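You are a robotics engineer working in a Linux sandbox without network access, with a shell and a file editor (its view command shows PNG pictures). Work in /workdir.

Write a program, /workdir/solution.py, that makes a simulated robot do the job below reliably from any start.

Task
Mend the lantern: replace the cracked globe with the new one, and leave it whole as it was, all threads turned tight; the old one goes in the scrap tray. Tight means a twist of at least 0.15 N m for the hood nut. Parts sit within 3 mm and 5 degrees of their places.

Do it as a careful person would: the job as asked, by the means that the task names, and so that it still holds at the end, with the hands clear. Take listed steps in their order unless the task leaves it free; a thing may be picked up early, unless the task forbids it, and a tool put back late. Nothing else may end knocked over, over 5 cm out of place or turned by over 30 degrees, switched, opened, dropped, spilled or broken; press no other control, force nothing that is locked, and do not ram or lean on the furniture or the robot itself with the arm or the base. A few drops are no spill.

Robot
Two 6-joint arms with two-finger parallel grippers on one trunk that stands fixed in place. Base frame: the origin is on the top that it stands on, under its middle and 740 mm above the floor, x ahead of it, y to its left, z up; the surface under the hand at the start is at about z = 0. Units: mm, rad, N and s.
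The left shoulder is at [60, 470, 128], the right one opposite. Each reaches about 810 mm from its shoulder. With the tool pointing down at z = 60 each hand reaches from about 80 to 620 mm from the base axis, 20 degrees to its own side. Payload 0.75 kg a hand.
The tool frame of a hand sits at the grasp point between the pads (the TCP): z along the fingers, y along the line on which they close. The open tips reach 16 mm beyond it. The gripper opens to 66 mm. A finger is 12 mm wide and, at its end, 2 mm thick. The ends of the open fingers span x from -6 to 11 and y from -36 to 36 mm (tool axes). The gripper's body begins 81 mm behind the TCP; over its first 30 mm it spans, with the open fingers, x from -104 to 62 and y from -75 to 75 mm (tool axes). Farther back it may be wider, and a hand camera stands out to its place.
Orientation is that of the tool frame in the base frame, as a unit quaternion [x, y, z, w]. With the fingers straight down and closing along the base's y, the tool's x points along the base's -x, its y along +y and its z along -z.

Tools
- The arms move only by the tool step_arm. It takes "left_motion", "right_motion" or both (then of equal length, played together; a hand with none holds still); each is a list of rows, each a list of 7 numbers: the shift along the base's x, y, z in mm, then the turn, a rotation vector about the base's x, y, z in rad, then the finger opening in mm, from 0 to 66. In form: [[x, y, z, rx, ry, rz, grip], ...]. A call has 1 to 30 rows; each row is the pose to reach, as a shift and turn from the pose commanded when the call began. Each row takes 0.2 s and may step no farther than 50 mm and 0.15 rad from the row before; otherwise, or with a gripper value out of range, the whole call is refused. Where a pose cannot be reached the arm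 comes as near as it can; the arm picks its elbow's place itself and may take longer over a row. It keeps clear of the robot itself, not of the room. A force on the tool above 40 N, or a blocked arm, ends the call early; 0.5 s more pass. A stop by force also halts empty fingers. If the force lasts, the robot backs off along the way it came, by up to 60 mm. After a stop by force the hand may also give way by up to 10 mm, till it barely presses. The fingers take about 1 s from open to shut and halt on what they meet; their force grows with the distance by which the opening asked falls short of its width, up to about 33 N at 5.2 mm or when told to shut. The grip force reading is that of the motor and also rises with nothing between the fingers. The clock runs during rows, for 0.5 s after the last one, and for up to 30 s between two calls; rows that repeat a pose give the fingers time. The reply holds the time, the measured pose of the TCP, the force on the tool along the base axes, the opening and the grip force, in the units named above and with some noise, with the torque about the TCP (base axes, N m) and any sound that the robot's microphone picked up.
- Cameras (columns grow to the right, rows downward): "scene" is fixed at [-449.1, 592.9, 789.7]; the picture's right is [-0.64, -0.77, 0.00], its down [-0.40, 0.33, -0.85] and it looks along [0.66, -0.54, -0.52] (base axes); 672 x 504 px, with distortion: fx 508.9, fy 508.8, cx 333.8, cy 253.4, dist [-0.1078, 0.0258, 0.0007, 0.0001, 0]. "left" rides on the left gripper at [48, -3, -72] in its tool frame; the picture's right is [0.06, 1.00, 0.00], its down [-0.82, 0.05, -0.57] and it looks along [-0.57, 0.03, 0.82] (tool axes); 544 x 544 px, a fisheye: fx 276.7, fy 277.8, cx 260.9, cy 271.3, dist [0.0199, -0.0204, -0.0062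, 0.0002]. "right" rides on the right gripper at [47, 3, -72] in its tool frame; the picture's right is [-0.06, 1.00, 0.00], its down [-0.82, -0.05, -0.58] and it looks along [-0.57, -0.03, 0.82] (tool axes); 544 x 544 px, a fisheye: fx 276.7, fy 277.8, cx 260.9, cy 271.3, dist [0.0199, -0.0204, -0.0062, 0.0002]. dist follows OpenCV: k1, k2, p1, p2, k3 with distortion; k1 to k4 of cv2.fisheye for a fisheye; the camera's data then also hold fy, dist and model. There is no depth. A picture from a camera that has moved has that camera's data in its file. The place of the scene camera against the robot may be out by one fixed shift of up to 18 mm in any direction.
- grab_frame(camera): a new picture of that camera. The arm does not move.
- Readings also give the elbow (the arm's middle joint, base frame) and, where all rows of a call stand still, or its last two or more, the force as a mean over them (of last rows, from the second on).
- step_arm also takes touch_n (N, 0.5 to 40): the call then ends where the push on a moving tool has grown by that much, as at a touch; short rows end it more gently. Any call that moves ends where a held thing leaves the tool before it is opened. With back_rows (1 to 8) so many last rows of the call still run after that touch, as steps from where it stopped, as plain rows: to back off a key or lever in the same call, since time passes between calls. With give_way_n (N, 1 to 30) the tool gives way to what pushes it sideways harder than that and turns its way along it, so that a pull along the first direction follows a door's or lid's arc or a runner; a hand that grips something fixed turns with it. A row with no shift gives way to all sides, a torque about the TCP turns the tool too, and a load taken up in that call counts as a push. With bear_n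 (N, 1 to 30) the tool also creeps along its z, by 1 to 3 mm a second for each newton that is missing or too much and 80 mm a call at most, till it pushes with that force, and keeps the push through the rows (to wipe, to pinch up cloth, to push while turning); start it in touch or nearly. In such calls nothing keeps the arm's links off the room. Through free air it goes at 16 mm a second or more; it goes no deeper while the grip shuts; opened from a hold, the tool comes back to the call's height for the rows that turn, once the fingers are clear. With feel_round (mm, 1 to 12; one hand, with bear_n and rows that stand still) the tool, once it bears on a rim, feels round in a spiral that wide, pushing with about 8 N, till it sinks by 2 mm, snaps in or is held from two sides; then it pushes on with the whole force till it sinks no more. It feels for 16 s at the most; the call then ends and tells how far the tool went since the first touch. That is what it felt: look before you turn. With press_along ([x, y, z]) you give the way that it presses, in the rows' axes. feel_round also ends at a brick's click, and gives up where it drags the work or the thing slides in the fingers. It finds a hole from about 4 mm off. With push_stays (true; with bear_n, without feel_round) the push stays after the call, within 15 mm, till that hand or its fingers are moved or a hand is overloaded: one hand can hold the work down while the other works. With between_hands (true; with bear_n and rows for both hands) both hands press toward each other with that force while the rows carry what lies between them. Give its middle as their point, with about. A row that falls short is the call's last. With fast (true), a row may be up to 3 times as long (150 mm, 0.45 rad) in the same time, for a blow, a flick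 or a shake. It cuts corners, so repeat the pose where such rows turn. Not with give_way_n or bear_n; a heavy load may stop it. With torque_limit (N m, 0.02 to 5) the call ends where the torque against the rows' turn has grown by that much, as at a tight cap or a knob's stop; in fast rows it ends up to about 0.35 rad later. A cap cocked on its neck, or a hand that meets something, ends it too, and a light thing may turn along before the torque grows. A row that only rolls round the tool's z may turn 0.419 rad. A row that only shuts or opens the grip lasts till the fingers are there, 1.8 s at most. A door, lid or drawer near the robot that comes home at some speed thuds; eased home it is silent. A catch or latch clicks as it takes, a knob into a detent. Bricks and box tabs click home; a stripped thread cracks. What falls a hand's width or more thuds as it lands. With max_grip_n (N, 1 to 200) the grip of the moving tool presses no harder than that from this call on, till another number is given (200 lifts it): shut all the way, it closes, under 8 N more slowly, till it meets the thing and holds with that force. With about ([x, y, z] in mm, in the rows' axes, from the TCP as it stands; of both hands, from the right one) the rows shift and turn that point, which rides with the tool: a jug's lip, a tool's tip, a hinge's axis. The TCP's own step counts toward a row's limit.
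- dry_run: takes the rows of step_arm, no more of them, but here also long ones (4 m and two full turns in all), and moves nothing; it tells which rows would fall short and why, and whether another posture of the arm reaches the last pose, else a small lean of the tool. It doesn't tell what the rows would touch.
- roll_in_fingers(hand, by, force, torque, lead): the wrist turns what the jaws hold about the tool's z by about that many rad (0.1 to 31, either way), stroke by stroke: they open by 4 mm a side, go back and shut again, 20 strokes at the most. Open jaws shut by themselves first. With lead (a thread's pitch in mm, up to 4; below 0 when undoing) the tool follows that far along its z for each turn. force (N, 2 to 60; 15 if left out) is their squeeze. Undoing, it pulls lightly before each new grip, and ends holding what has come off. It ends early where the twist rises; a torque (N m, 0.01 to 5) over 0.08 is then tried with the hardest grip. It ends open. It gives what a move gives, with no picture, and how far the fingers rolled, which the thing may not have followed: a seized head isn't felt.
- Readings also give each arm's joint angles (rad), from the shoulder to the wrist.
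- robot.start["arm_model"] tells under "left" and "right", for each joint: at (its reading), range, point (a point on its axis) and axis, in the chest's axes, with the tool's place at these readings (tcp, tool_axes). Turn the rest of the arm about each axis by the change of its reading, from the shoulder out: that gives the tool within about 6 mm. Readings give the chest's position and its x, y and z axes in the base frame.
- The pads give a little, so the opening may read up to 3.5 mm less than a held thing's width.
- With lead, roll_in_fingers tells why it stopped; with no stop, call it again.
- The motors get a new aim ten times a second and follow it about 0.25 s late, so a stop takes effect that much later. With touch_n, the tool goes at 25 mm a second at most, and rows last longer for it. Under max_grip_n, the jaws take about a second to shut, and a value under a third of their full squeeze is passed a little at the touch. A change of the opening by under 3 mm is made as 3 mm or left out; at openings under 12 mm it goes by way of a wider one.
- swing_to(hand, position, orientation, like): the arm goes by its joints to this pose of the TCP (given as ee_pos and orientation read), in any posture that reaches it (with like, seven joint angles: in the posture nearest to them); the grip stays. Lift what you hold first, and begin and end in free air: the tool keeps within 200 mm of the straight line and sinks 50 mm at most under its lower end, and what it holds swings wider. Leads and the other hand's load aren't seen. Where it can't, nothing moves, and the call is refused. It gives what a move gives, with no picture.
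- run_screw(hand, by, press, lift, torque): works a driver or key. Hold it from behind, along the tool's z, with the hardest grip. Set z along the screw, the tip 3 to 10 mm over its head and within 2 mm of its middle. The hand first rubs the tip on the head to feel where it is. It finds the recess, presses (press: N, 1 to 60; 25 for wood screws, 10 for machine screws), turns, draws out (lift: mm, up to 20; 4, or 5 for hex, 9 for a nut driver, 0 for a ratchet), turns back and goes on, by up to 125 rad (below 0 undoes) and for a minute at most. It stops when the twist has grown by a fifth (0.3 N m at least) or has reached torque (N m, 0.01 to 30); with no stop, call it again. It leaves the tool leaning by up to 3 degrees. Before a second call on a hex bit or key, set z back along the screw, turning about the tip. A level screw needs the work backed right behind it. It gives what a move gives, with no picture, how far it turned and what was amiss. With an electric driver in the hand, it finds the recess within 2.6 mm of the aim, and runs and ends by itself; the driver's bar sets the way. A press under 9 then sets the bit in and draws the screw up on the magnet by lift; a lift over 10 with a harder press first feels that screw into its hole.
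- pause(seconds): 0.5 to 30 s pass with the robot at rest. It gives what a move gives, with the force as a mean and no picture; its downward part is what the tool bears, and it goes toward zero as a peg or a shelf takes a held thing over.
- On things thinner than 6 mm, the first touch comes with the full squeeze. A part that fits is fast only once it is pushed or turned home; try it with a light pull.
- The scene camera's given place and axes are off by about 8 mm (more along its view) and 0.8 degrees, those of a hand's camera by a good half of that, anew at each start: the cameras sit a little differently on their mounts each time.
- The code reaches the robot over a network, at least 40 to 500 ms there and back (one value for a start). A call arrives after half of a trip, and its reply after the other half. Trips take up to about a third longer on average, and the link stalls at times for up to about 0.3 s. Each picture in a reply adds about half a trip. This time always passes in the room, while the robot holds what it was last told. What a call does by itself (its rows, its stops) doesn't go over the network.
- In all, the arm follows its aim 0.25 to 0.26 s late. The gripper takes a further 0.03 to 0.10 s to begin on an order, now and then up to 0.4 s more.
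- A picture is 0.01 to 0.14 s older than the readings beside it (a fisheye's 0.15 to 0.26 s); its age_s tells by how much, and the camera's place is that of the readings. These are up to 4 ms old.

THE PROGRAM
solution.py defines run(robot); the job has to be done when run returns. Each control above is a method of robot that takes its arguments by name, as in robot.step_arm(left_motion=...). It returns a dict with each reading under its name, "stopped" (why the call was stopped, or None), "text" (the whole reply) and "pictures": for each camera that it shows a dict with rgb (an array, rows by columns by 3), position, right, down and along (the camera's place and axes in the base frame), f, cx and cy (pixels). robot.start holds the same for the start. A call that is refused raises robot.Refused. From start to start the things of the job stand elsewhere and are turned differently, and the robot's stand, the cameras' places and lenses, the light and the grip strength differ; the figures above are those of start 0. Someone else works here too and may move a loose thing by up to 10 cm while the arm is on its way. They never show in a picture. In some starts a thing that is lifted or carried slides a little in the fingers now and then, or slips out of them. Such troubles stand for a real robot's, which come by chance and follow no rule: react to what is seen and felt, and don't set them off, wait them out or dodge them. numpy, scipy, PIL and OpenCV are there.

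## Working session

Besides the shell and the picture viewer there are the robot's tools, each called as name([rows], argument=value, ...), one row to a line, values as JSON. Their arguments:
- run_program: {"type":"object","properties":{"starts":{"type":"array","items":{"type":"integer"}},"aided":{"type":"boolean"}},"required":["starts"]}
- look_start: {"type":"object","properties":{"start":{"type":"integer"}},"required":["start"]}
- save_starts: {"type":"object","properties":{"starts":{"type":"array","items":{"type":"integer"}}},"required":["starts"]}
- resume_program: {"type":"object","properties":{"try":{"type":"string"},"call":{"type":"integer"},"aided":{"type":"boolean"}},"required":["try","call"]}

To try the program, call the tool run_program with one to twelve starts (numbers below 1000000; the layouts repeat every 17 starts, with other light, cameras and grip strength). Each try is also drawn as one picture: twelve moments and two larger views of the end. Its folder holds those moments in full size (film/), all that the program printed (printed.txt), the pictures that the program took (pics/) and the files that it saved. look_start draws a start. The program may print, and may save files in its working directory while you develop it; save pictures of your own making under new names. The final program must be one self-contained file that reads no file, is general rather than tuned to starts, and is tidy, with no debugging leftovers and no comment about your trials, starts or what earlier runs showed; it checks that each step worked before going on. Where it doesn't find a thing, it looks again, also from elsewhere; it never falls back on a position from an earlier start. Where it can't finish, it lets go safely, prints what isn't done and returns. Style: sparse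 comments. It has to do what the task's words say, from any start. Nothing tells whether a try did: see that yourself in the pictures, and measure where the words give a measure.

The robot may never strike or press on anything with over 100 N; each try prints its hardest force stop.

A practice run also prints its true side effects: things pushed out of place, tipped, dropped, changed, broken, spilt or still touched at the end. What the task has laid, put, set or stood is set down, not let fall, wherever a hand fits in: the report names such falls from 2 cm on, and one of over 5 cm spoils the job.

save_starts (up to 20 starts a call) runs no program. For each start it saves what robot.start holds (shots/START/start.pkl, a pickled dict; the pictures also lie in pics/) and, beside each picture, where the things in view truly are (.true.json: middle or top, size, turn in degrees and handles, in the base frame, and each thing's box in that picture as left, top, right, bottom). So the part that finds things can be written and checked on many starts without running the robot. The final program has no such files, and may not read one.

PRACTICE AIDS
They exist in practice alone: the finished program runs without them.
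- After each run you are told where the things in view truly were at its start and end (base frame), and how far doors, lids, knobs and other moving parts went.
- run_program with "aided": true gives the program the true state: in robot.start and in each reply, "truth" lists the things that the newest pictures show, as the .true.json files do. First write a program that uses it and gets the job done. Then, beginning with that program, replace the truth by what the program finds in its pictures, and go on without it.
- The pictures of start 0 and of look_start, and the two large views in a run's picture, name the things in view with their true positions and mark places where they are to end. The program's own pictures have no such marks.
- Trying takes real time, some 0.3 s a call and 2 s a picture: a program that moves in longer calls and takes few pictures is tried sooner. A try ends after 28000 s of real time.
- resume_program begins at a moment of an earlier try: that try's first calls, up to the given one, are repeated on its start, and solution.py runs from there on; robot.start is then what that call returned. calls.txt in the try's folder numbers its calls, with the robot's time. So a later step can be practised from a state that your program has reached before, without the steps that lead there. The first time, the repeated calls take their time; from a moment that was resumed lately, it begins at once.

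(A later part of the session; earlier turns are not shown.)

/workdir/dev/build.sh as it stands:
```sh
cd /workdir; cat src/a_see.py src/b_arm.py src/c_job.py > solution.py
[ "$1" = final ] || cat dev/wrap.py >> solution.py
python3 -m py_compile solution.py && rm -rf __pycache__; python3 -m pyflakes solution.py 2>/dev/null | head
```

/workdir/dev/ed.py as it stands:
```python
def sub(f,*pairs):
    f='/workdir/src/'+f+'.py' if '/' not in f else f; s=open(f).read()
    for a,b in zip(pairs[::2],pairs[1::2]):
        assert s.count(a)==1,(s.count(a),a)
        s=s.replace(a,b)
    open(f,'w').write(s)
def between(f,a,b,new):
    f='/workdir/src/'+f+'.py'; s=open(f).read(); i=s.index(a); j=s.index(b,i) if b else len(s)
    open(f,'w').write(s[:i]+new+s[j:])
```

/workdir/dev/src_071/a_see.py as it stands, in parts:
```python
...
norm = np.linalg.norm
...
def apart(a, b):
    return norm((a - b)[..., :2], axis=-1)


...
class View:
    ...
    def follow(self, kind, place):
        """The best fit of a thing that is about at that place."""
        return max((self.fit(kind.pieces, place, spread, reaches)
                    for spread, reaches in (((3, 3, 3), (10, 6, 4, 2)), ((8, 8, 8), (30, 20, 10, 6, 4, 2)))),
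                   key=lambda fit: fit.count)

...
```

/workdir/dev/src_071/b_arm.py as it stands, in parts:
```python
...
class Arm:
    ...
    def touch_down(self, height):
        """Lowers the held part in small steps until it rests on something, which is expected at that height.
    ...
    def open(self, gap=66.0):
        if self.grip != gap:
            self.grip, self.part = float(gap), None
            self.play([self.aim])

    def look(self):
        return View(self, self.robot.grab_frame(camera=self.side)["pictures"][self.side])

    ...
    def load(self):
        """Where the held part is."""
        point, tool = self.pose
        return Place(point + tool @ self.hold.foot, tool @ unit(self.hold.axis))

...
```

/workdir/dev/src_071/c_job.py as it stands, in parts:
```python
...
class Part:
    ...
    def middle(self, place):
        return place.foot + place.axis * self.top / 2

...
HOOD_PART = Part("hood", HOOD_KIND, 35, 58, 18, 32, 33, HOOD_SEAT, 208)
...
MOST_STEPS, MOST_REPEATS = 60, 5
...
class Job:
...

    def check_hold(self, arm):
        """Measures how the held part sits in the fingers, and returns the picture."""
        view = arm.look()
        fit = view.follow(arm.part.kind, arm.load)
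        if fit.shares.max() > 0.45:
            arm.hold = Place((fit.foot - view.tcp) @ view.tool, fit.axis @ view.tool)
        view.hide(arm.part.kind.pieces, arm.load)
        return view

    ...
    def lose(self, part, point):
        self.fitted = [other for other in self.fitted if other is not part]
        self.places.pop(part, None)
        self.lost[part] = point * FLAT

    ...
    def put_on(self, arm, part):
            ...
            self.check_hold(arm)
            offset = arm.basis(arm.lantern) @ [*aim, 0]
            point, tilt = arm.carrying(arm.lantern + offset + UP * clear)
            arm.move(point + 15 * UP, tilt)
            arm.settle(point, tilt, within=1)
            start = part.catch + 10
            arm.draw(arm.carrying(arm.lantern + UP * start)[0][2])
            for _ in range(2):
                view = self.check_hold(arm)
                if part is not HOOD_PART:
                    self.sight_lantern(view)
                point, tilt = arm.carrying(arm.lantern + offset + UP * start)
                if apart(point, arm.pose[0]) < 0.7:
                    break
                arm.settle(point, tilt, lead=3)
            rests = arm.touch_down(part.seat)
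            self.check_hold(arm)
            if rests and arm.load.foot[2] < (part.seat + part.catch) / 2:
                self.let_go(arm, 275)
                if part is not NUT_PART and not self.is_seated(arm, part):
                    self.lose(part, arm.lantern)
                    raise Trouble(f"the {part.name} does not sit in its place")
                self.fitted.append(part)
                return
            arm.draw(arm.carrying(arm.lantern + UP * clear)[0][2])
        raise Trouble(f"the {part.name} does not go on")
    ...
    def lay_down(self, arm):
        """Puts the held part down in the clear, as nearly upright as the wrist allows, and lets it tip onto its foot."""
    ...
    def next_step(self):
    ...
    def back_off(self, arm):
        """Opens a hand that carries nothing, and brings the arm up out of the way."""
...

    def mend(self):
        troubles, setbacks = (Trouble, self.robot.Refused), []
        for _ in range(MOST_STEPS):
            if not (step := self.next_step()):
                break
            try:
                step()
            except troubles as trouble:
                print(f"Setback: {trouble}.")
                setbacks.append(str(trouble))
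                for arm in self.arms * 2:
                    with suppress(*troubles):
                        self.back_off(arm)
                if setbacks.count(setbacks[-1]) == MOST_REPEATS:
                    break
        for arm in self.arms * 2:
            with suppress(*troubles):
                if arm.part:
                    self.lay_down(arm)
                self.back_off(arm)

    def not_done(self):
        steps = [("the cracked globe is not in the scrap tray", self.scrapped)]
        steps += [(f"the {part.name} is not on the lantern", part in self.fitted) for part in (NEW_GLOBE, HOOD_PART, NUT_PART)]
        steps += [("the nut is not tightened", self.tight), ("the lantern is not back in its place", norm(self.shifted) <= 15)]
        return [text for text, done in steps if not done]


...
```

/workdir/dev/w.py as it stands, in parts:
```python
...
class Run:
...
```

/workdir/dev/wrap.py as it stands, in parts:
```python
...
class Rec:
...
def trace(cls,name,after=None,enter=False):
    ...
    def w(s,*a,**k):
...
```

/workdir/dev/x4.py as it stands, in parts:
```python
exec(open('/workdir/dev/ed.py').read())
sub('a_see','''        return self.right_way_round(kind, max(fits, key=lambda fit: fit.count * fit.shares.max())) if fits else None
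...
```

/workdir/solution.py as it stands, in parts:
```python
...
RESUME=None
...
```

View /workdir/view/a.png

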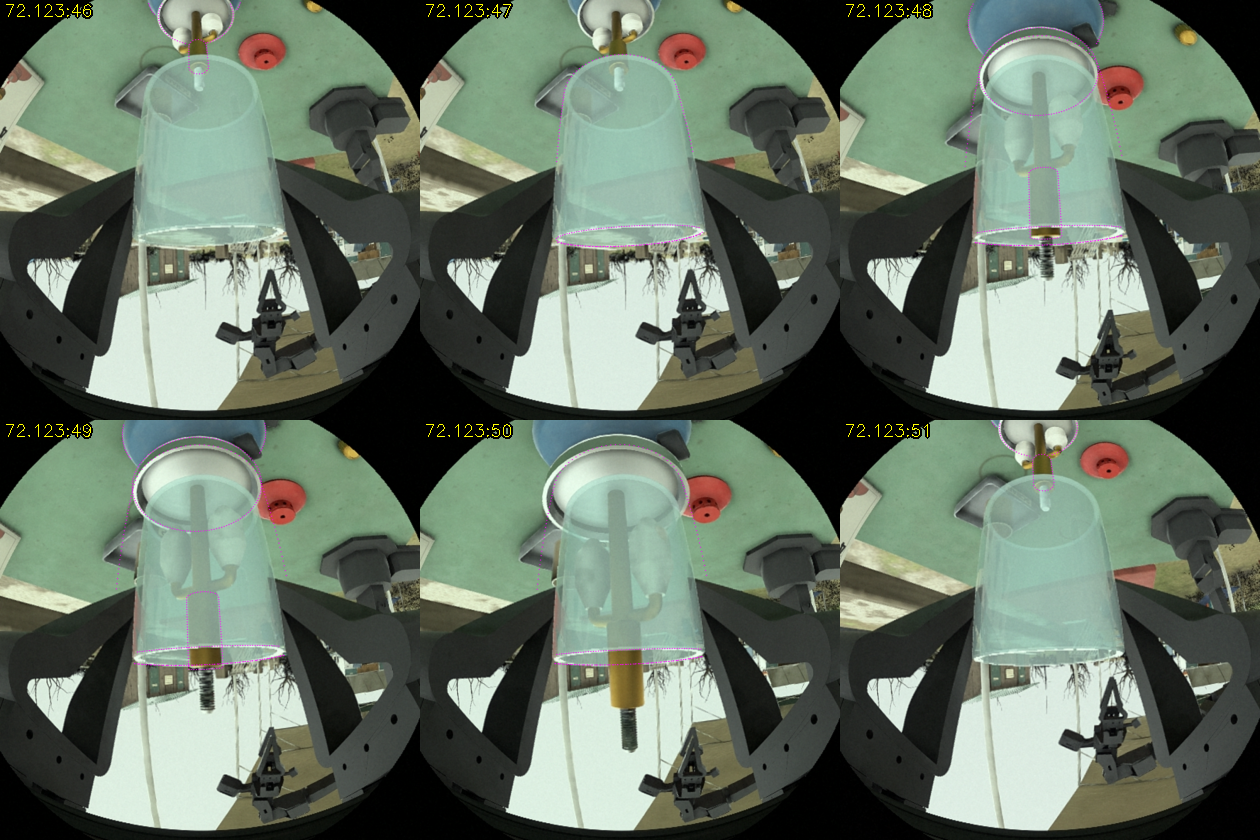

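```bash
cd /workdir; cat src/a_see.py | sed -n 1,400p
```

```text
"""Mends the lantern: nut and hood off, cracked globe into the scrap tray, new globe in, hood and nut on.

All parts are round, so each is placed by fitting its outline in the hand cameras' pictures. The arms are
soft: contact is told from how far a hand trails its command. Units are mm, rad and N.
"""
from collections import namedtuple
from contextlib import suppress
from dataclasses import dataclass
from functools import partial
from itertools import chain, islice, product

import cv2
import numpy as np
from scipy import ndimage
from scipy.spatial.transform import Rotation

UP = np.array([0.0, 0.0, 1.0])
FLAT = np.array([1.0, 1.0, 0.0])
DEG = np.pi / 180
norm = np.linalg.norm


def unit(v):
    return v / (norm(v, axis=-1, keepdims=True) + 1e-12)


def turn(vector):
    return Rotation.from_rotvec(vector).as_matrix()


def turn_vector(matrix):
    return Rotation.from_matrix(matrix).as_rotvec()


def turn_onto(a, b):
    """Shortest turn that takes direction a to direction b."""
    axis = np.cross(a, b)
    return unit(axis + [1e-9, 0, 0]) * np.arctan2(norm(axis), a @ b)


def apart(a, b):
    return norm((a - b)[..., :2], axis=-1)


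def ramp(x, low, high):
    return np.clip((x - low) / (high - low), 0, 1)


# ---------------------------------------------------------------- colours and shapes

TABLE_COLOUR = np.array([128.0, 162.0, 130.0], np.float32)


def red(c):
    r, g, b = np.moveaxis(c, -1, 0)
    return ramp((r - np.maximum(g, b)) / (r + 15), 0.2, 0.4) * ramp((g - b) / (r - b + 15).clip(15), 0.42, 0.25)


def not_red(c):
    return 1 - red(c)


def brass(c):
    r, g, b = np.moveaxis(c, -1, 0)
    hue = (g - b) / (r - b).clip(15)
    return ramp((r - b) / (r + 15), 0.3, 0.45) * ramp(hue, 0.35, 0.5) * ramp(hue, 1.1, 0.95)


def golden(c):
    return ramp(1 - c[..., 1] / (c[..., 0] + 1), 0.07, 0.15)


def warm(c):
    r, g, b = np.moveaxis(c, -1, 0)
    return ramp((r - b) / (r + 15), 0.15, 0.35)


def sooty(c):
    r, g, b = np.moveaxis(c, -1, 0)
    return ramp((r - b) / (r + 15), 0.02, 0.12)


def not_sooty(c):
    return 1 - sooty(c)


def glassy(c):
    r, g, b = np.moveaxis(c, -1, 0)
    return ramp((b - g) / (g + 15), -0.175, -0.11)


def blue(c):
    r, g, b = np.moveaxis(c, -1, 0)
    return ramp((b - r) / (b + 15), 0.07, 0.2)


def deep_blue(c):
    r, g, b = np.moveaxis(c, -1, 0)
    return ramp((b - r) / (b + 15), 0.15, 0.3) * ramp((b - g) / (b + 15), 0.04, 0.13)


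def green(c):
    r, g, b = np.moveaxis(c, -1, 0)
    return ramp((g - r) / (g + 5), 0.08, 0.14) * ramp((g - b) / (g + 5), 0.07, 0.13) * ramp(g, 60, 85) \
        * ramp((g - b) / (g + 5), 0.42, 0.32)


def grey(c):
    return ramp(np.ptp(c, axis=-1) / (c.max(-1) + 5), 0.16, 0.1) * ramp(c.max(-1), 70, 100)


def shaded(c):
    return ramp(c.max(-1), 150, 110)


def dark(c):
    return ramp(c.max(-1), 125, 90) * ramp(np.ptp(c, axis=-1), 30, 18)


# A convex piece of a round part as (radius, height) points. Its outline is sought as an edge of its colour,
# as a bright line (RIM) or not at all (None). A loose piece may sit a little off the part's axis.
Piece = namedtuple("Piece", "profile colour loose")
RIM = "rim"


def piece(colour, *profile):
    return Piece(np.array(profile, float), colour, False)


def raised(pieces, height, loose=False):
    return [Piece(p.profile + [0, height], p.colour, loose) for p in pieces]


GLOBE_SEAT, HOOD_SEAT, NUT_SEAT, THREAD_TOP, ROD_TOP = 124.0, 190.0, 222.0, 228.0, 236.0
ROD_WIDTH, TUBE_WIDTH = 6.0, 12.0
CANISTER = [piece(blue, (46, 4), (52, 8), (53.4, 14.5), (53.7, 46), (53, 60), (42.75, 79), (24, 90))]
CUP = [piece(None, (14, 110), (35, 120), (35, 132))]
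CUP_RIM = [piece(RIM, (33, 132.3))]
TUBE = [piece(brass, (6, 192), (6, 218))]
HOOD = [piece(red, (42.15, 0.1), (42.1, 1.5), (30, 9), (17.5, 14.8)), piece(red, (17.8, 15), (17.3, 31), (16.4, 32.2))]
NUT = [piece(warm, (7.3, 0), (7.3, 3)), piece(warm, (12.2, 3.6), (12.4, 15), (12, 17.3), (5, 20))]
NUT_CROWN = [piece(brass, (12.2, 16), (12, 17.3), (5, 20))]
GLOBE_RIM = [piece(RIM, (28, 70))]
GLASS, SOOTY_GLASS, CLEAR_GLASS = ([piece(colour, (29, 0), (29, 70))] for colour in (None, sooty, glassy))
CLEAR_GLOBE = CLEAR_GLASS + GLOBE_RIM
BARE_LANTERN = CANISTER + CUP + CUP_RIM + TUBE
SOOTY_LANTERN = BARE_LANTERN + raised(SOOTY_GLASS, GLOBE_SEAT, True)
GLAZED_LANTERN = BARE_LANTERN + raised(GLOBE_RIM, GLOBE_SEAT, True)
HOODED_LANTERN = CANISTER + CUP + raised(GLASS, GLOBE_SEAT) + raised(HOOD, HOOD_SEAT)

# Where a round part is: the middle of its underside, and its axis.
Place = namedtuple("Place", "foot axis")
Fit = namedtuple("Fit", "foot axis shares count")


def stands(place):
    return place.axis[2] > 0.8


def extent(pieces):
    """A part's radius and height."""
    return np.vstack([one.profile for one in pieces]).max(0)


def middle_of(pieces, place):
    return place.foot + place.axis * extent(pieces)[1] / 2


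def rest_height(pieces, axis):
    """How high the foot lies when a part rests on the table with its axis so."""
    radius, height = np.vstack([one.profile for one in pieces]).T
    return (radius * norm(axis[:2]) - height * axis[2]).max()


def end_for_end(pieces, place):
    return Place(place.foot + place.axis * extent(pieces)[1], -place.axis)


def frame_of(place):
    return turn(turn_onto(UP, place.axis))


def outline(profile, eye):
    """Points on a piece's outline as seen from eye, with their outward normals."""
    angle = np.linspace(0, 2 * np.pi, 96, endpoint=False)
    points = np.vstack([np.column_stack([r * np.cos(angle), r * np.sin(angle), np.full(96, z)]) for r, z in profile])
    middle = points.mean(0)
    seen = (points - eye) @ turn(turn_onto(UP, unit(middle - eye)))
    flat = seen[:, :2] / seen[:, 2:].clip(5)
    order = cv2.convexHull((flat * 1000).astype(np.float32), returnPoints=False).ravel()
    order = np.append(order, order[0])
    run = np.r_[0, np.cumsum(norm(np.diff(flat[order], axis=0), axis=1))]

    def along(at):
        return np.column_stack([np.interp(at % run[-1], run, points[order, k]) for k in range(3)])

    at = np.linspace(0, run[-1], int(np.clip(run[-1] / 0.012, 24, 160)), endpoint=False)
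    spots = along(at)
    normals = unit(np.cross(along(at + 0.002) - along(at - 0.002), spots - eye))
    return spots, normals * np.sign(((spots - middle) * normals).sum(1))[:, None]


def blocked(spots, eye, profile, both_ways=False):
    """Which spots lie behind a piece (or, both ways, in front of it too)."""
    steps = np.arange(-90 if both_ways else 3, 230, 2.0)
    ray = spots[:, None] + unit(eye - spots)[:, None] * steps[:, None]
    radius, height = np.hypot(ray[..., 0], ray[..., 1]), ray[..., 2]
    inside = (height > profile[0, 1] - 1) & (height < profile[-1, 1] + 1)
    return (inside & (radius < np.interp(height, profile[:, 1], profile[:, 0]) + 1.5)).any(1)


# ---------------------------------------------------------------- pictures

def strips(image, pixels, normals, reach):
    """Colours along each normal, every half pixel."""
    offsets = np.arange(-reach - 5, reach + 5.01, 0.5)
    total = 0
    for side in (-1, 0, 1):
        at = (pixels + side * normals[:, ::-1] * [1, -1])[:, None] + normals[:, None] * offsets[:, None]
        total = total + cv2.remap(image, at.astype(np.float32), None, cv2.INTER_LINEAR)
    return offsets, total / 3


def peaks(signal, near, offsets):
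    """Offset and height of each row's peak close to the given index."""
    rows = np.arange(len(signal))
    at = near + signal[rows[:, None], near[:, None] + np.arange(-3, 4)].argmax(1) - 3
    before, top, after = (signal[rows, at + k] for k in (-1, 0, 1))
    fine = 0.25 * (before - after) / np.minimum(before - 2 * top + after, -1e-6)
    return offsets[at] + fine.clip(-0.5, 0.5), np.where((top >= before) & (top >= after), top, 0)


def find_edges(image, pixels, normals, reach, colour):
    offsets, colours = strips(image, pixels, normals, reach)
    rows = np.arange(len(pixels))
    if colour is RIM:
        light = colours.min(2)
        smooth = ndimage.gaussian_filter1d(light, 2, axis=1)
        score = smooth[:, 10:-10] - np.maximum(smooth[:, 3:-17], smooth[:, 17:-3])
        best = score.argmax(1)
        shift, height = peaks(-ndimage.gaussian_filter1d(light, 3, axis=1, order=2), best + 10, offsets)
        found = (score[rows, best] > 5) & (height > 0)
    else:
        match = ndimage.uniform_filter1d(colour(colours), 5, axis=1)
        step = match[:, 5:-15] - match[:, 15:-5]
        if colour is sooty:
            colours = 480 * colours / (colours.sum(2, keepdims=True) + 30)
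        slope = ndimage.gaussian_filter1d(colours, 1.6, axis=1, order=1)
        best = (step * np.sqrt(norm(slope, axis=2)[:, 10:-10])).argmax(1)
        change = unit(colours[rows, best + 15] - colours[rows, best + 5])
        shift, height = peaks((slope * change[:, None]).sum(2), best + 10, offsets)
        found = (step[rows, best] > 0.45) & (height > 2)
    return pixels + normals * shift[:, None], found


def robust_step(residual, x, spread, scale, first=False):
    """One Gauss-Newton step that discounts outliers, with x held to zero within spread."""
    r = residual(x)
    slopes = np.column_stack([(residual(x + 0.01 * e) - r) / 0.01 for e in np.eye(len(x))])
    weights = 1 / (1 + (r / ((6 if first else 2) * scale)) ** 2) / scale ** 2
    prior = np.diag(1 / np.square(spread))
    return x - np.linalg.solve(slopes.T @ (slopes * weights[:, None]) + prior, slopes.T @ (weights * r) + prior @ x)


class Fisheye:
    def __init__(self, picture):
        self.focal = np.array([picture["f"], picture.get("fy", picture["f"])])
        self.middle = np.array([picture["cx"], picture["cy"]])
        self.poly = np.r_[np.array(picture["dist"])[3::-1], 1]

    def pixels(self, points):
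        off = np.hypot(points[..., 0], points[..., 1]) + 1e-9
        angle = np.arctan2(off, points[..., 2]).clip(0, 1.4)
        return points[..., :2] * (angle * np.polyval(self.poly, angle ** 2) / off)[..., None] * self.focal + self.middle

    def rays(self, pixels):
        flat = (pixels - self.middle) / self.focal
        bent = norm(flat, axis=-1) + 1e-9
        angle = bent
        for _ in range(10):
            angle = np.minimum(bent / np.polyval(self.poly, angle ** 2), 1.4)
        return np.concatenate([flat * (np.sin(angle) / bent)[..., None], np.cos(angle)[..., None]], -1)


def finger_corners(gap, side):
    """Corners of a finger's outline in the tool frame: outer edge, tip, inner edge."""
    corners = np.array([(15.16, 14.87, -16.04), (8.93, 2.56, 13.96), (8.93, 0.06, 13.96), (-0.81, 0.06, 13.96),
                        (-22.49, 6.11, -46.04)])
    return (corners + [0, gap / 2, 0]) * [1, side, 1]


def finger_edges(gap):
    points, directions = [], []
    for side in (-1, 1):
        corners = finger_corners(gap, side)
        for start, parts in ((0, np.linspace(0, 0.9, 14)), (2, np.linspace(0.2, 0.8, 6)), (3, np.linspace(0.06, 1, 20))):
            edge = corners[start + 1] - corners[start]
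            points.append(corners[start] + edge * parts[:, None])
            directions.append(np.tile(-side * unit(edge), (len(parts), 1)))
    return np.vstack(points), np.vstack(directions)


def fit_mount(lens, given, views):
    """The camera's axes and place in the tool frame, from where it sees the fingers."""
    points, directions = finger_edges(views[0].gap)

    def mount(x):
        return given[0] @ turn(x[3:] * DEG), given[1] + x[:3]

    def project(x, at):
        axes, eye = mount(x)
        return lens.pixels((at - eye) @ axes)

    def with_normals(x):
        pixels = project(x, points)
        return pixels, unit(project(x, points + 0.1 * directions) - pixels)[:, ::-1] * [1, -1]

    shade = cv2.GaussianBlur(np.mean([np.minimum(v.image.max(2), 130) for v in views], 0), (0, 0), 2)

    def contrast(x):
        pixels, normals = with_normals(x)
        sides = [ndimage.map_coordinates(shade, (pixels + k * normals).T[::-1], order=1) for k in (3, -3)]
        return (sides[0] - sides[1])[points[:, 2] > -2].mean()

    across = np.arange(-12, 12.1, 1.5)
    x = max((np.array([a, b, c, 0, 0, 0]) for a in across for b in across for c in range(-20, 21, 5)), key=contrast)
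    for reach in (10, 6, 4, 2, 2):
        pixels, normals = with_normals(x)
        edges, found = map(np.array, zip(*(find_edges(v.image, pixels, normals, reach, dark) for v in views)))

        def residual(x):
            return ((project(x, points) - edges) * normals).sum(-1)[found]

        for _ in range(4):
            x = robust_step(residual, x, [6, 6, 8, 0.3, 0.3, 0.3], max(0.15, reach / 10) * len(views) ** 0.25)
    return mount(x)


class View:
    """A hand camera's picture, with the table's colour as the white balance."""

    def __init__(self, arm, picture):
        self.arm, self.lens, self.gap = arm, arm.lens, arm.gap
        self.reading = arm.reading
        image = picture["rgb"].astype(np.float32)
        r, g, b = image[::4, ::4].reshape(-1, 3).T
        table = (g > 1.08 * r) & (g > 1.03 * b) & (g < 1.5 * b) & (g > 70)
        if table.mean() > 0.04:
            arm.gains = TABLE_COLOUR / np.median([r[table], g[table], b[table]], axis=1)
        self.image = image * arm.gains
        self.update()

    def update(self):
        self.tcp, self.tool = self.arm.corrected(*self.reading)
        axes, eye = self.arm.mount
        self.axes, self.eye = self.tool @ axes, self.tcp + self.tool @ eye
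        self.clear = np.zeros(self.image.shape[:2], np.uint8)
        cv2.circle(self.clear, tuple(self.lens.middle.astype(int).tolist()), 288, 1, -1)
        for side in (-1, 1):
            corners = finger_corners(self.gap, side)
            corners = np.vstack([corners, corners[-1] + [(0, 0, -50), (30, 70 * side, -50)],
                                 corners[0] + [(5, 70 * side, -25), (8, 12 * side, -5)], corners[0]])
            edge = np.vstack([np.linspace(a, b, 8) for a, b in zip(corners, corners[1:])])
            cv2.fillPoly(self.clear, [self.lens.pixels((edge - eye) @ axes).round().astype(np.int32)], 0)
        self.clear = cv2.erode(self.clear, np.ones((7, 7), np.uint8), borderValue=0)

    def pixels(self, points):
        return self.lens.pixels((points - self.eye) @ self.axes)

    def shows(self, pixels):
        return ndimage.map_coordinates(self.clear, np.moveaxis(pixels, -1, 0)[::-1], order=0) > 0

    def hide(self, pieces, place):
        """Leaves out of the picture what a held part covers."""
        frame = frame_of(place)
        for one in pieces:
            spots, normals = outline(one.profile, (self.eye - place.foot) @ frame)
            edge = self.pixels((spots + 1.5 * normals) @ frame.T + place.foot)
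            cv2.fillPoly(self.clear, [edge.round().astype(np.int32)], 0)

    def visible_outline(self, one, pieces, place):
        frame = frame_of(place)
        eye = (self.eye - place.foot) @ frame
        spots, normals = outline(one.profile, eye)
        keep = np.ones(len(spots), bool)
        for other in pieces:
            if other is not one and other.colour is not RIM and not (one.colour is RIM and other.colour in (None, glassy)):
                keep &= ~blocked(spots, eye, other.profile, other.colour is one.colour)
        if one.colour is blue:
            keep &= spots[:, 2] > 11
        spots, normals = spots @ frame.T + place.foot, normals @ frame.T
        keep &= self.shows(self.pixels(spots))
        return spots[keep], normals[keep]

    def fit(self, pieces, guess, spread, reaches=(16, 8, 4, 2)):
        """Fits a part's outline. spread is how far it may lie from the guess: sideways, in height, in degrees of tilt."""
        start = frame_of(guess)

        def place(x, loose=False):
            return Place(guess.foot + start @ (x[:3] + loose * np.r_[x[5:], 0]), start @ unit(np.r_[x[3:5] * DEG, 1]))
```

```bash
cd /workdir; sed -n 400,573p src/a_see.py
```

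```text
            return Place(guess.foot + start @ (x[:3] + loose * np.r_[x[5:], 0]), start @ unit(np.r_[x[3:5] * DEG, 1]))

        def misses(x):
            result = []
            for (profile, _, loose), planes, ranges, _ in sightings:
                foot, axis = place(x, loose)
                along = planes @ axis
                reach_out = (np.sqrt(1 - along ** 2)[:, None] * profile[:, 0] + along[:, None] * profile[:, 1]).max(1)
                result.append((reach_out + planes @ (foot - self.eye)) / ranges * self.lens.focal[0])
            return result

        x = np.zeros(7)
        for reach in reaches:
            sightings = []
            for one in pieces:
                if one.colour is None:
                    continue
                spots, normals = self.visible_outline(one, pieces, place(x, one.loose))
                sought, planes = len(spots), normals
                if sought:
                    pixels = self.pixels(spots)
                    across = unit(self.pixels(spots + 0.1 * normals) - pixels)
                    if one.colour is RIM:
                        across *= np.clip(160 / norm(spots - self.eye, axis=1), 1, 3)[:, None]
                    edges, found = find_edges(self.image, pixels, across, reach, one.colour)
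                    found &= self.shows(edges) & (one.colour is not RIM or reach <= 6)
                    rays, spots = self.lens.rays(edges[found]) @ self.axes.T, spots[found]
                    planes = unit(normals[found] - rays * (rays * normals[found]).sum(1)[:, None])
                sightings.append((one, planes, norm(spots - self.eye, axis=1), sought))
            for k in range(4):
                x = robust_step(lambda x: np.concatenate(misses(x)), x, np.array([*spread, 1])[[0, 0, 1, 2, 2, 3, 3]],
                                max(0.5, reach / 6), k == 0)
        good = np.array([(abs(m) < 1.2).sum() for m in misses(x)])
        return Fit(*place(x), good / np.maximum([s[3] for s in sightings], 8), good.sum())

    def follow(self, kind, place):
        """The best fit of a thing that is about at that place."""
        return max((self.fit(kind.pieces, place, spread, reaches)
                    for spread, reaches in (((3, 3, 3), (10, 6, 4, 2)), ((8, 8, 8), (30, 20, 10, 6, 4, 2)))),
                   key=lambda fit: fit.count)

    def plan(self, values, height, grid):
        """The picture's values laid out on a level plane, and where the plane is in view."""
        pixels = self.pixels(grid + UP * height)
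        seen = self.shows(pixels)
        return cv2.remap(values.astype(np.float32), pixels.astype(np.float32), None, cv2.INTER_LINEAR) * seen, seen

    def share(self, colour, middle, radius, axis=UP):
        """How much of what shows of a circle has that colour."""
        angle = np.linspace(0, 2 * np.pi, 60)
        circle = radius * np.column_stack([np.cos(angle), np.sin(angle), 0 * angle]) @ frame_of(Place(middle, axis)).T
        values, seen = self.plan(colour(self.image), 0, middle + circle[None])
        return values.sum() / max(seen.sum(), 1)

    def rims(self):
        light = cv2.GaussianBlur(self.image.min(2), (0, 0), 0.8)
        return ramp(light - cv2.morphologyEx(light, cv2.MORPH_OPEN, np.ones((9, 9), np.uint8)), 4, 16)

    def spot(self, bands, near, within, cell=3.0, shape=np.hypot):
        """Likely places of a thing with their scores, best first. Each band (values, height, from, to) should be full."""
        steps = np.arange(-within - 90, within + 90, cell)
        grid = np.stack(np.meshgrid(near[0] + steps, near[1] + steps, [0.0], indexing="ij"), -1)[:, :, 0]
        score = (apart(grid, near) < within).astype(np.float32)
        for values, height, inner, outer in bands:
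            line = np.arange(-np.ceil(1.6 * outer / cell), np.ceil(1.6 * outer / cell) + 1) * cell
            radius = shape(*np.meshgrid(line, line, indexing="ij"))
            band = ((radius >= inner) & (radius <= outer)).astype(np.float32)
            full, seen = (cv2.filter2D(m.astype(np.float32), -1, band / band.sum()) for m in self.plan(values, height, grid))
            score *= full / np.maximum(seen, 0.55)
        found = []
        while len(found) < 3 and score.max() > 0.15:
            best = grid[np.unravel_index(score.argmax(), score.shape)]
            found.append((score.max(), best))
            score[apart(grid, best) < 15] = 0
        return found

    def find(self, kind, near, within):
        """The best fit of a thing that stands upright within reach of near, or None."""
        guesses = [near * FLAT] + [p for _, p in self.spot(kind.bands(self), near, within, kind.cell)]
        spread, reaches = kind.leeway
        fits = [self.fit(kind.pieces, Place(guess, UP), leeway, reaches)
                for guess in guesses for leeway in (spread, (spread[0], 2, 0.05))]
        best = max(fits, key=lambda f: f.count)
        middle = (best.foot + best.axis * kind.pieces[-1].profile[0, 1]) * FLAT
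        ray = unit((middle - self.eye) * FLAT)
        starts = [Place(best.foot, best.axis)] + [Place(middle + step * ray, UP) for step in (-10, 0, 10)]
        fits = [self.fit(kind.pieces, start, spread, (6, 5, 3, 2)) for start in starts]
        fits = [f for f in fits if convinces(f, kind) and abs(f.foot[2]) < 25 and f.axis[2] > 0.98]
        return max(fits, key=lambda f: f.count, default=None)

    def grounded(self, kind, place, axis):
        """The place with that axis, moved along the line of sight until the part rests on the table."""
        to_middle, ray = axis * extent(kind.pieces)[1] / 2, middle_of(kind.pieces, place) - self.eye
        ray *= (rest_height(kind.pieces, axis) + to_middle[2] - self.eye[2]) / ray[2]
        return Place(self.eye + ray - to_middle, axis)

    def find_fallen(self, kind, near, within, tray=None):
        """The place of a part that stands, lies or is upside down, on the bare table or in the tray; or None."""
        radius, height = extent(kind.pieces)
        spots = [spot for bands in {kind.bands, kind.lying} - {None} for _, spot in self.spot(bands(self), near, within, kind.cell)
                 if self.share(green, spot + UP * height / 2, 1.3 * radius + 12) > 0.35
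                 or tray is not None and apart(spot, tray) < 70]
        fits = []
        for spot, axis in product(spots, [UP, -UP] + HEADINGS * bool(kind.lying)):
            foot = spot - axis * FLAT * height / 2 + UP * rest_height(kind.pieces, axis)
            fit = self.fit(kind.pieces, Place(foot, axis), (radius / 2, radius / 2, 2 if axis[2] else 10), kind.leeway[1])
            fit = self.fit(kind.pieces, self.grounded(kind, fit, axis if axis[2] else unit(fit.axis * FLAT)),
                           (3, 3, 1 if axis[2] else 6), (6, 4, 2))
            if convinces(fit, kind) and abs(fit.foot[2] - rest_height(kind.pieces, fit.axis)) < 15:
                fits.append(fit)
        best = max(fits, key=lambda fit: fit.count * (1.25 if abs(fit.axis[2]) > 0.9 else 1), default=None)
        return best and self.right_way_round(kind, best)

    def right_way_round(self, kind, fit):
        """Tells a part's ends apart. A foot is hollow, and a lying nut's dome mirrors the table."""
        if abs(fit.axis[2]) > 0.7:
            place = self.grounded(kind, fit, UP)
            wrong = kind.hollow and self.share(shaded, end_for_end(kind.pieces, place).foot, kind.hollow) > 0.35
        else:
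            away = fit.axis @ (middle_of(kind.pieces, fit) - self.eye)
            place = self.grounded(kind, fit, unit(fit.axis * FLAT) * np.copysign(1, away))
            wrong = kind is NUT_KIND and self.share(golden, place.foot + 2 * place.axis, 6, place.axis) < 0.33
        return end_for_end(kind.pieces, place) if wrong else place

    def find_tray(self, near, within):
        """The score and the middle of the likeliest tray."""
        bands = [(1 - green(self.image), 22, 50, 60), (green(self.image), 14, 64, 78), (grey(self.image), 10, 0, 48)]
        found = []
        for c, s in zip(np.cos(np.arange(0, 180, 12) * DEG), np.sin(np.arange(0, 180, 12) * DEG)):
            found += self.spot(bands, near, within, 4, lambda x, y: np.maximum(abs(c * x + s * y) - 10, abs(c * y - s * x)))
        return max(found, key=lambda f: f[0], default=(0, near))


def convinces(fit, kind):
    return (fit.shares >= kind.needs).all(1).any()


def hood_bands(height):
    return lambda view: [(red(view.image), height + 10, 0, 36), (not_red(view.image), height + 5, 52, 66)]


def canister_bands(view):
    return [(deep_blue(view.image), 55, 30, 46), (1 - deep_blue(view.image), 50, 70, 85)]


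def nut_bands(view):
    return [(brass(view.image), 15, 0, 9), (1 - brass(view.image), 12, 20, 28)]


def clear_bands(view):
    return [(view.rims(), 70, 26, 30), (1 - view.rims(), 70, 34, 42), (1 - dark(view.image), 70, 0, 24)]


def lying_bands(colour):
    return lambda view: [(colour(view.image), 29, 0, 26), (1 - colour(view.image), 29, 56, 66)]


def sooty_bands(view):
    return [(sooty(view.image) * (1 - brass(view.image)) * not_red(view.image), 60, 18, 28), (not_sooty(view.image), 45, 50, 65)]


# How a thing is found: its pieces, bands and cell for spot, spread and reaches for fit, least share of each outline,
# its bands when it lies, and a radius within which its underside is dark.
Kind = namedtuple("Kind", "pieces bands cell leeway needs lying hollow", defaults=(None, 0))
HEADINGS = [np.array([np.cos(angle), np.sin(angle), 0]) for angle in np.arange(0, 360, 30) * DEG]
WIDE = ((30, 10, 3), (25, 15, 8, 4, 2))
HOODED_KIND = Kind(HOODED_LANTERN, hood_bands(HOOD_SEAT), 3, WIDE, [(0, 0.6, 0)])
BARE_KIND = Kind(BARE_LANTERN, canister_bands, 3, WIDE, [(0.4, 0.4, 0), (0, 0.4, 0.55)])
SOOTY_KIND = Kind(SOOTY_LANTERN, canister_bands, 3, WIDE, [(0.4, 0, 0, 0.35), (0, 0.5, 0.5, 0.3)])
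GLAZED_KIND = Kind(GLAZED_LANTERN, canister_bands, 3, WIDE, [(0.4, 0, 0, 0.5), (0, 0.4, 0.5, 0.5)])
NUT_KIND = Kind(NUT, nut_bands, 2, ((10, 4, 1), (12, 6, 3, 2)), [(0, 0.5)], nut_bands, 1.5)
HOOD_KIND = Kind(HOOD, hood_bands(0), 3, ((15, 8, 2), (20, 10, 5, 2)), [(0.7, 0)], None, 10)
OLD_KIND = Kind(SOOTY_GLASS, sooty_bands, 2, ((12, 8, 2), (16, 8, 4, 2)), [(0.5,)], lying_bands(sooty))
NEW_KIND = Kind(CLEAR_GLOBE, clear_bands, 2, ((10, 8, 2), (10, 6, 5, 3, 2)), [(0.3, 0.7), (0.6, 0.4), (0.7, 0)], lying_bands(glassy))
```

```bash
cd /workdir; cat > /tmp/q1.py <<'E'
import sys; sys.argv=['x']
exec(open('/workdir/dev/w.py').read())
R=Run('72.123')
for i in (44,47,48,49,50):
    d=R.V[i]; print(i,d['held'])
    for n,g,a,f in d['fits']:
        if 'GLOBE' in n: print('  ',n,np.round(g[0],1),a,'->',np.round(f[0],1),np.round(f[1],3),np.round(f[2],2),f[3])
E
python3 /tmp/q1.py
```

```text
44 ('new globe', (array([34.52,  0.  , 37.82]), array([-0.67,  0.  , -0.75])))
   CLEAR_GLOBE [ 350.3 -177.4   23.3] ((3, 3, 3), (10, 6, 4, 2)) -> [ 351.  -176.9   23.7] [0.   0.01 1.  ] [0.77 0.58] 165
   CLEAR_GLOBE [ 350.3 -177.4   23.3] ((8, 8, 8), (30, 20, 10, 6, 4, 2)) -> [ 348.5 -178.6   25.9] [0.09 0.06 0.99] [0.53 0.28] 97
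47 ('new globe', (array([33.59, -0.13, 38.07]), array([-0.65,  0.  , -0.76])))
   CLEAR_GLOBE [286.2  63.5 249.8] ((3, 3, 3), (10, 6, 4, 2)) -> [286.5  63.3 250. ] [-0.01  0.01  1.  ] [0.56 0.54] 134
   CLEAR_GLOBE [286.2  63.5 249.8] ((8, 8, 8), (30, 20, 10, 6, 4, 2)) -> [285.3  60.6 251.9] [0.04 0.09 0.99] [0.45 0.29] 89
48 ('new globe', (array([33.51, -0.53, 37.96]), array([-0.65,  0.01, -0.76])))
   CLEAR_GLOBE [289.   63.6 149.5] ((3, 3, 3), (10, 6, 4, 2)) -> [286.7  57.1 151.3] [0.05 0.06 1.  ] [0.14 0.38] 62
   CLEAR_GLOBE [289.   63.6 149.5] ((8, 8, 8), (30, 20, 10, 6, 4, 2)) -> [284.7  53.8 150.4] [0. 0. 1.] [0.33 0.55] 106
49 ('new globe', (array([41.02, -0.41, 30.27]), array([-0.66, -0.  , -0.75])))
   CLEAR_GLOBE [287.6  60.8 145.2] ((3, 3, 3), (10, 6, 4, 2)) -> [286.   55.3 145.7] [0.01 0.01 1.  ] [0.4  0.47] 106
   CLEAR_GLOBE [287.6  60.8 145.2] ((8, 8, 8), (30, 20, 10, 6, 4, 2)) -> [286.3  56.3 144.8] [-0.   -0.04  1.  ] [0.41 0.29] 85
50 ('new globe', (array([44.9 , -1.1 , 26.11]), array([-0.67,  0.  , -0.74])))
   CLEAR_GLOBE [289.9  64.  131.1] ((3, 3, 3), (10, 6, 4, 2)) -> [289.4  63.8 131.3] [ 0.01 -0.02  1.  ] [0.24 0.5 ] 90
   CLEAR_GLOBE [289.9  64.  131.1] ((8, 8, 8), (30, 20, 10, 6, 4, 2)) -> [290.3  67.3 129. ] [-0.05 -0.19  0.98] [0.17 0.18] 38
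```

```bash
cd /workdir; cat > /tmp/q2.py <<'E'
import re,glob,numpy as np
np.set_printoptions(precision=1,suppress=True,linewidth=200)
for f in sorted(glob.glob('/workdir/runs/0[2-7]*/trace.txt')):
    L=open(f).read().split('\n'); part=None; seq=[]
    for l in L:
        m=re.search(r'> put_on (\w) (.*?) *$',l)
        if m: part=m.group(2); seq=[]; arm=m.group(1)
        if part:
            m=re.search(r'check_hold v(\d+) Fit\(\[(.*?)\] tilt\[(.*?)\] \[(.*?)\] n(\d+)\) hold \[(.*?)\] \[(.*?)\]',l)
            if m: seq.append((int(m.group(1)),np.array(m.group(6).split(),float),np.array(m.group(7).split(),float)*np.pi/180,np.array(m.group(4).split(),float),int(m.group(5))))
            if 'touch_down' in l and seq:
                if part=='new globe' and len(seq)>1:
                    a=seq[0]; ax=a[2]/np.linalg.norm(a[2]); side=np.cross([0,1,0],ax)
                    d=np.array([[ (s[1]+52*s[2]-a[1]-52*a[2])@side,(s[1]-a[1])@side,(s[1]-a[1])[1],(s[1]-a[1])@ax] for s in seq[1:]])[-1]
                    if np.abs(d).max()>2.0: print(f.split('/')[3],arm,'tilt',round(np.degrees(np.arctan2(-ax[0],-ax[2]))),d,[ (s[3].tolist(),s[4]) for s in seq])
                    else: print('.',end='')
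                part=None
E
python3 /tmp/q2.py
```

```text
..................026_start47 R tilt 18 [-0.4 -0.5  0.  -6.9] [([0.5, 0.96], 174), ([0.51, 0.84], 160), ([0.52, 0.84], 161)]
........................072_start123 R tilt 40 [-14.6 -16.4  -0.6   1.7] [([0.56, 0.54], 134), ([0.33, 0.55], 106), ([0.4, 0.47], 106)]
```

```bash
cd /workdir; python3 dev/w.py 2,640,130,0,340 72.123:47,48
```

```text
(no output)
```

View /workdir/view/a.png

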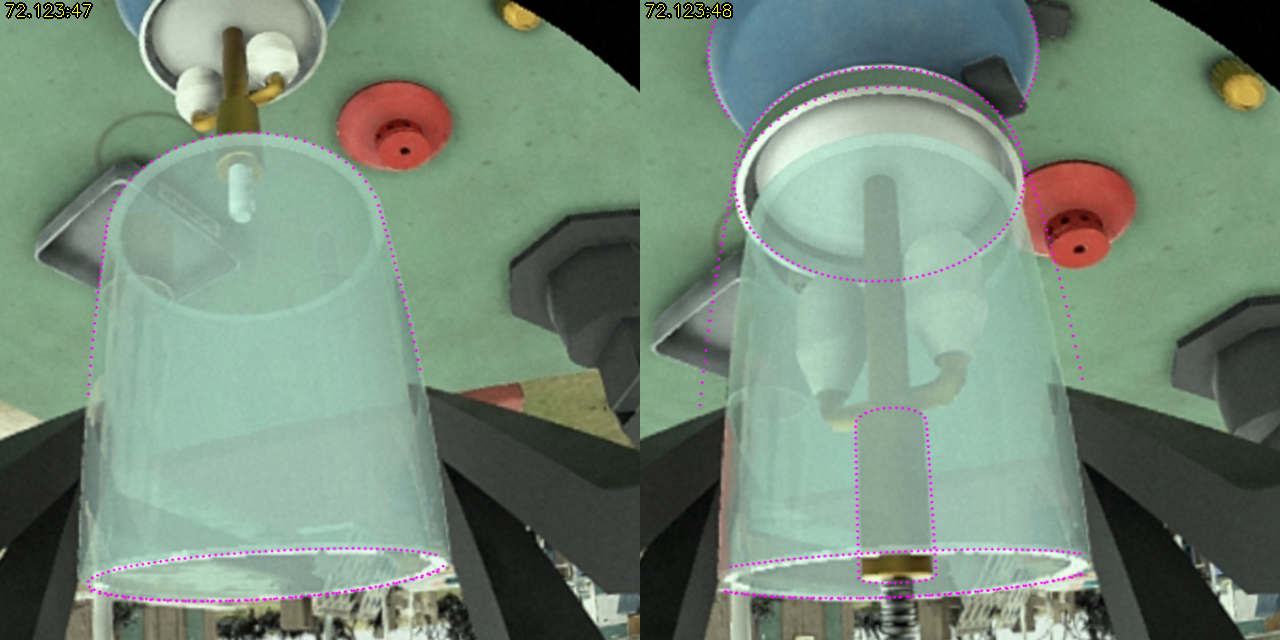

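```bash
cd /workdir; cat > /tmp/q2.py <<'E'
import re,glob,numpy as np,collections
np.set_printoptions(precision=1,suppress=True,linewidth=200)
H={'new globe':35,'hood':16,'nut':10}; D=collections.defaultdict(list)
for f in sorted(glob.glob('/workdir/runs/0[2-7]*/trace.txt')):
    L=open(f).read().split('\n'); part=None; last=None; stage=0
    for l in L:
        m=re.search(r'> put_on (\w) (.*?) *$',l)
        if m: part=m.group(2); stage=0
        if 'next_step' in l: part=None
        if '> face_lantern' in l: stage=0
        if '> draw' in l and stage==0: stage=1
        if 'touch_down' in l: stage=2
        m=re.search(r'check_hold v(\d+) Fit\(\[(.*?)\] tilt\[(.*?)\] \[(.*?)\] n(\d+)\) hold \[(.*?)\] \[(.*?)\]',l)
        if m:
            cur=(np.array(m.group(6).split(),float),np.array(m.group(7).split(),float)*np.pi/180)
            if part and last:
                ax=last[1]/np.linalg.norm(last[1]); d=cur[0]+H[part]*cur[1]-last[0]-H[part]*last[1]; h=np.linalg.norm(d-ax*(d@ax))
                D[part,stage].append(h)
                if h>2.5: print(f.split('/')[3],part,stage,'v',m.group(1),round(h,1),round(d@ax,1),m.group(4))
            last=cur
        if 'next_step' in l: last=None
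for k,v in sorted(D.items()): print(k,len(v),np.percentile(v,[50,90,100]))
E
python3 /tmp/q2.py; for s in 112 113 114 115 116 117 118 119 120 121 122; do echo $s $(grep -c "> touch_down\|touch_down" runs/072_start$s/trace.txt) $(grep -E "way_for" runs/072_start$s/trace.txt | grep -v "> way" | awk '{print $3}' | tr '\n' ' '); done
```

```text
023_start20 new globe 2 v 45 2.7 0.8 0.34 0.69
023_start31 new globe 2 v 45 3.7 1.4 0.24 0.67
026_start47 nut 0 v 61 2.8 3.2 0.57
026_start47 nut 2 v 66 3.0 -2.5 0.68
072_start114 new globe 2 v 41 3.3 1.2 0.28 0.76
072_start120 new globe 2 v 41 3.1 0.9 0.2  0.67
072_start122 new globe 2 v 44 3.5 1.5 0.3  0.71
072_start123 new globe 1 v 48 9.8 1.0 0.33 0.55
072_start123 new globe 1 v 49 5.4 0.5 0.4  0.47
('hood', 0) 47 [0.2 0.8 1.2]
('hood', 1) 78 [0.1 0.3 1.6]
('hood', 2) 47 [0.1 0.3 0.5]
('new globe', 0) 45 [0.1 0.3 0.8]
('new globe', 1) 90 [0.2 0.4 9.8]
('new globe', 2) 46 [0.3 2.5 3.7]
('nut', 0) 56 [0.4 1.1 2.8]
('nut', 1) 94 [0.3 1.  2.2]
('nut', 2) 56 [0.4 1.  3. ]
112 6 (R,0.35) (R,0.38) (L,0.63) (R,0.45) (R,0.38) (R,0.35) (R,0.35) (R,0.35)
113 10 (R,0.00) (R,0.00) (R,0.07) (R,0.28) (R,0.00) (R,0.00)
114 8 (R,0.28) (R,0.31) (L,0.66) (R,0.38) (R,0.31) (R,0.24)
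115 6 (R,0.17) (R,0.24) (L,0.56) (R,0.31) (R,0.24) (R,0.21)
116 6 (R,0.28) (R,0.31) (L,0.56) (R,0.38) (R,0.31) (R,0.28)
117 6 (R,0.00) (R,0.03) (R,0.42) (R,0.28) (R,0.03) (R,0.00)
118 8 (R,0.21) (R,0.24) (R,0.49) (R,0.31) (R,0.31) (R,0.24) (R,0.17)
119 7 (R,0.00) (R,0.00) None (R,0.00) None (R,0.00) (L,0.21) (L,0.21) (R,0.28) (R,0.00) (R,0.00)
120 6 (R,0.31) (R,0.35) (R,0.73) (R,0.38) (R,0.35) (R,0.31)
121 7 (R,0.00) (R,0.00) (R,0.00) (R,0.21) (R,0.28) (R,0.00) (R,0.00)
122 7 (R,0.24) (R,0.28) (R,0.84) (R,0.31) (R,0.28) (R,0.28) (R,0.28) (R,0.28) (R,0.28) (R,0.24)
```

```bash
cd /workdir; cat dev/ed.py; cat dev/resume.sh; cat > /tmp/e.py <<'E'
exec(open('/workdir/dev/ed.py').read())
sub('c_job','''    def check_hold(self, arm):
        """Measures how the held part sits in the fingers, and returns the picture."""
        view = arm.look()
        fit = view.follow(arm.part.kind, arm.load)
        if fit.shares.max() > 0.45:
''','''    def check_hold(self, arm, most_aside=np.inf):
        """Measures how the held part sits in the fingers, and returns the picture.
        A fit that has it farther aside than most_aside has caught on something else."""
        view = arm.look()
        fit = view.follow(arm.part.kind, arm.load)
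        if fit.shares.max() > 0.45 and apart(arm.part.middle(fit), arm.part.middle(arm.load)) < most_aside:
''','''                view = self.check_hold(arm)
                if part is not HOOD_PART:''','''                view = self.check_hold(arm, 3)
                if part is not HOOD_PART:''','''            rests = arm.touch_down(part.seat)
            self.check_hold(arm)
''','''            rests = arm.touch_down(part.seat)
            self.check_hold(arm, 6)
''')
between('c_job','    def mend(self):','    def not_done','''    def recover(self, repeats):
        """Clears the hands after a setback. If it keeps coming back, a held part is put down and taken anew."""
        for arm in self.arms * 2:
            with suppress(Trouble, self.robot.Refused):
                self.back_off(arm)
            if arm.part and repeats % 2 == 0:
                self.lose(arm.part, arm.load.foot)

    def mend(self):
        setbacks = Counter()
        for _ in range(MOST_STEPS):
            if not (step := self.next_step()) or MOST_REPEATS in setbacks.values():
                break
            try:
                step()
            except (Trouble, self.robot.Refused) as trouble:
                print(f"Setback: {trouble}.")
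                setbacks[str(trouble)] += 1
                self.recover(setbacks[str(trouble)])
        for arm in self.arms * 2:
            with suppress(Trouble, self.robot.Refused):
                if arm.part:
                    self.lay_down(arm)
                self.back_off(arm)

''')
sub('a_see','from collections import namedtuple','from collections import Counter, namedtuple')
E
python3 /tmp/e.py; bash dev/resume.sh - 72.123:263
```

```text
def sub(f,*pairs):
    f='/workdir/src/'+f+'.py' if '/' not in f else f; s=open(f).read()
    for a,b in zip(pairs[::2],pairs[1::2]):
        assert s.count(a)==1,(s.count(a),a)
        s=s.replace(a,b)
    open(f,'w').write(s)
def between(f,a,b,new):
    f='/workdir/src/'+f+'.py'; s=open(f).read(); i=s.index(a); j=s.index(b,i) if b else len(s)
    open(f,'w').write(s[:i]+new+s[j:])
# usage: resume.sh probe|- RUN.START:CALLS ...
cd /workdir; bash dev/build.sh
[ "$1" != - ] && cat dev/$1.py >> solution.py; shift
python3 - "$@" >> solution.py <<'P'
import base64,zlib,sys
out=[]
for a in sys.argv[1:]:
    r,c=a.split(':'); n,s=r.split('.'); out.append(base64.b64encode(zlib.compress(open(f'runs/{int(n):03d}_start{s}/ck_{c}.pkl','rb').read())))
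print('RESUME=',repr(out))
P
```

resume_program(try="072_start123", call=263)

```text
start 123: the program ran to its end; ended at 920 s after 278 calls; force stops 0; side effects: none; picture: runs/073_start123/film.png
truly, at the start (base frame, mm): canister lantern middle [315.0, 18.0, 118.0], turned -177.0 degrees; new globe middle [328.0, -231.0, 35.0], turned -55.0 degrees; lantern hood middle [314.0, 32.0, 206.0], turned -177.0 degrees; hood nut middle [314.0, 32.0, 232.0], turned -177.0 degrees; cracked globe middle [314.0, 32.0, 159.0], turned -177.0 degrees; scrap tray top [466.0, 257.0, 4.0], turned -77.0 degrees; scrap tray middle [466.0, 257.0, 14.0], turned -77.0 degrees
truly, at the end (base frame, mm): canister lantern middle [314.0, 18.0, 118.0], turned -173.0 degrees; new globe middle [312.0, 32.0, 159.0], turned -33.0 degrees; lantern hood middle [312.0, 33.0, 206.0], turned -172.0 degrees; hood nut middle [313.0, 32.0, 232.0], turned -139.0 degrees; cracked globe middle [462.0, 256.0, 39.0], turned -142.0 degrees; scrap tray top [466.0, 257.0, 4.0], turned -77.0 degrees; scrap tray middle [466.0, 257.0, 14.0], turned -77.0 degrees
The lantern is mended.
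sim 920 real 604 calls 541 views 42
```

```bash
cd /workdir; ls -d runs/* | tail -3; grep -n "most_aside\|def recover" src/c_job.py; tail -c 200 solution.py; echo; bash dev/build.sh; grep -c "^RESUME" solution.py; grep -E "touch_down|TROUBLE" runs/073_start123/trace.txt | cut -c1-150
```

```text
runs/072_start122
runs/072_start123
runs/073_start123
175:    def check_hold(self, arm, most_aside=np.inf):
177:        A fit that has it farther aside than most_aside has caught on something else."""
180:        if fit.shares.max() > 0.45 and apart(arm.part.middle(fit), arm.part.middle(arm.load)) < most_aside:
712:    def recover(self, repeats):
em4ZlXHfOPGDRX7pLVaV1AVx/KWMrEFbvD1Cpu0zpruvWu3J+bEuDX02HXjNf0YlVA3yPzILDA0KKb/UI97M4n0VlUhFzTqyCCV3FNpeb+a1F3SoTIUJTZykxrnwtjommmGPzYWMplRVRMWmSUBqm2WdcrtIy5rdVT45wmOOtyTMDvZBxv1FAMoez6TSI/wecU470']

1
 562.4   touch_down True foot [292.   68.6 124.7] lantern [291.6  68.9]
 645.7   touch_down True foot [288.3  76.6 191.3] lantern [288.6  76.9]
 701.0   touch_down True foot [287.5  77.2 227.7] lantern [288.1  77.4]
```

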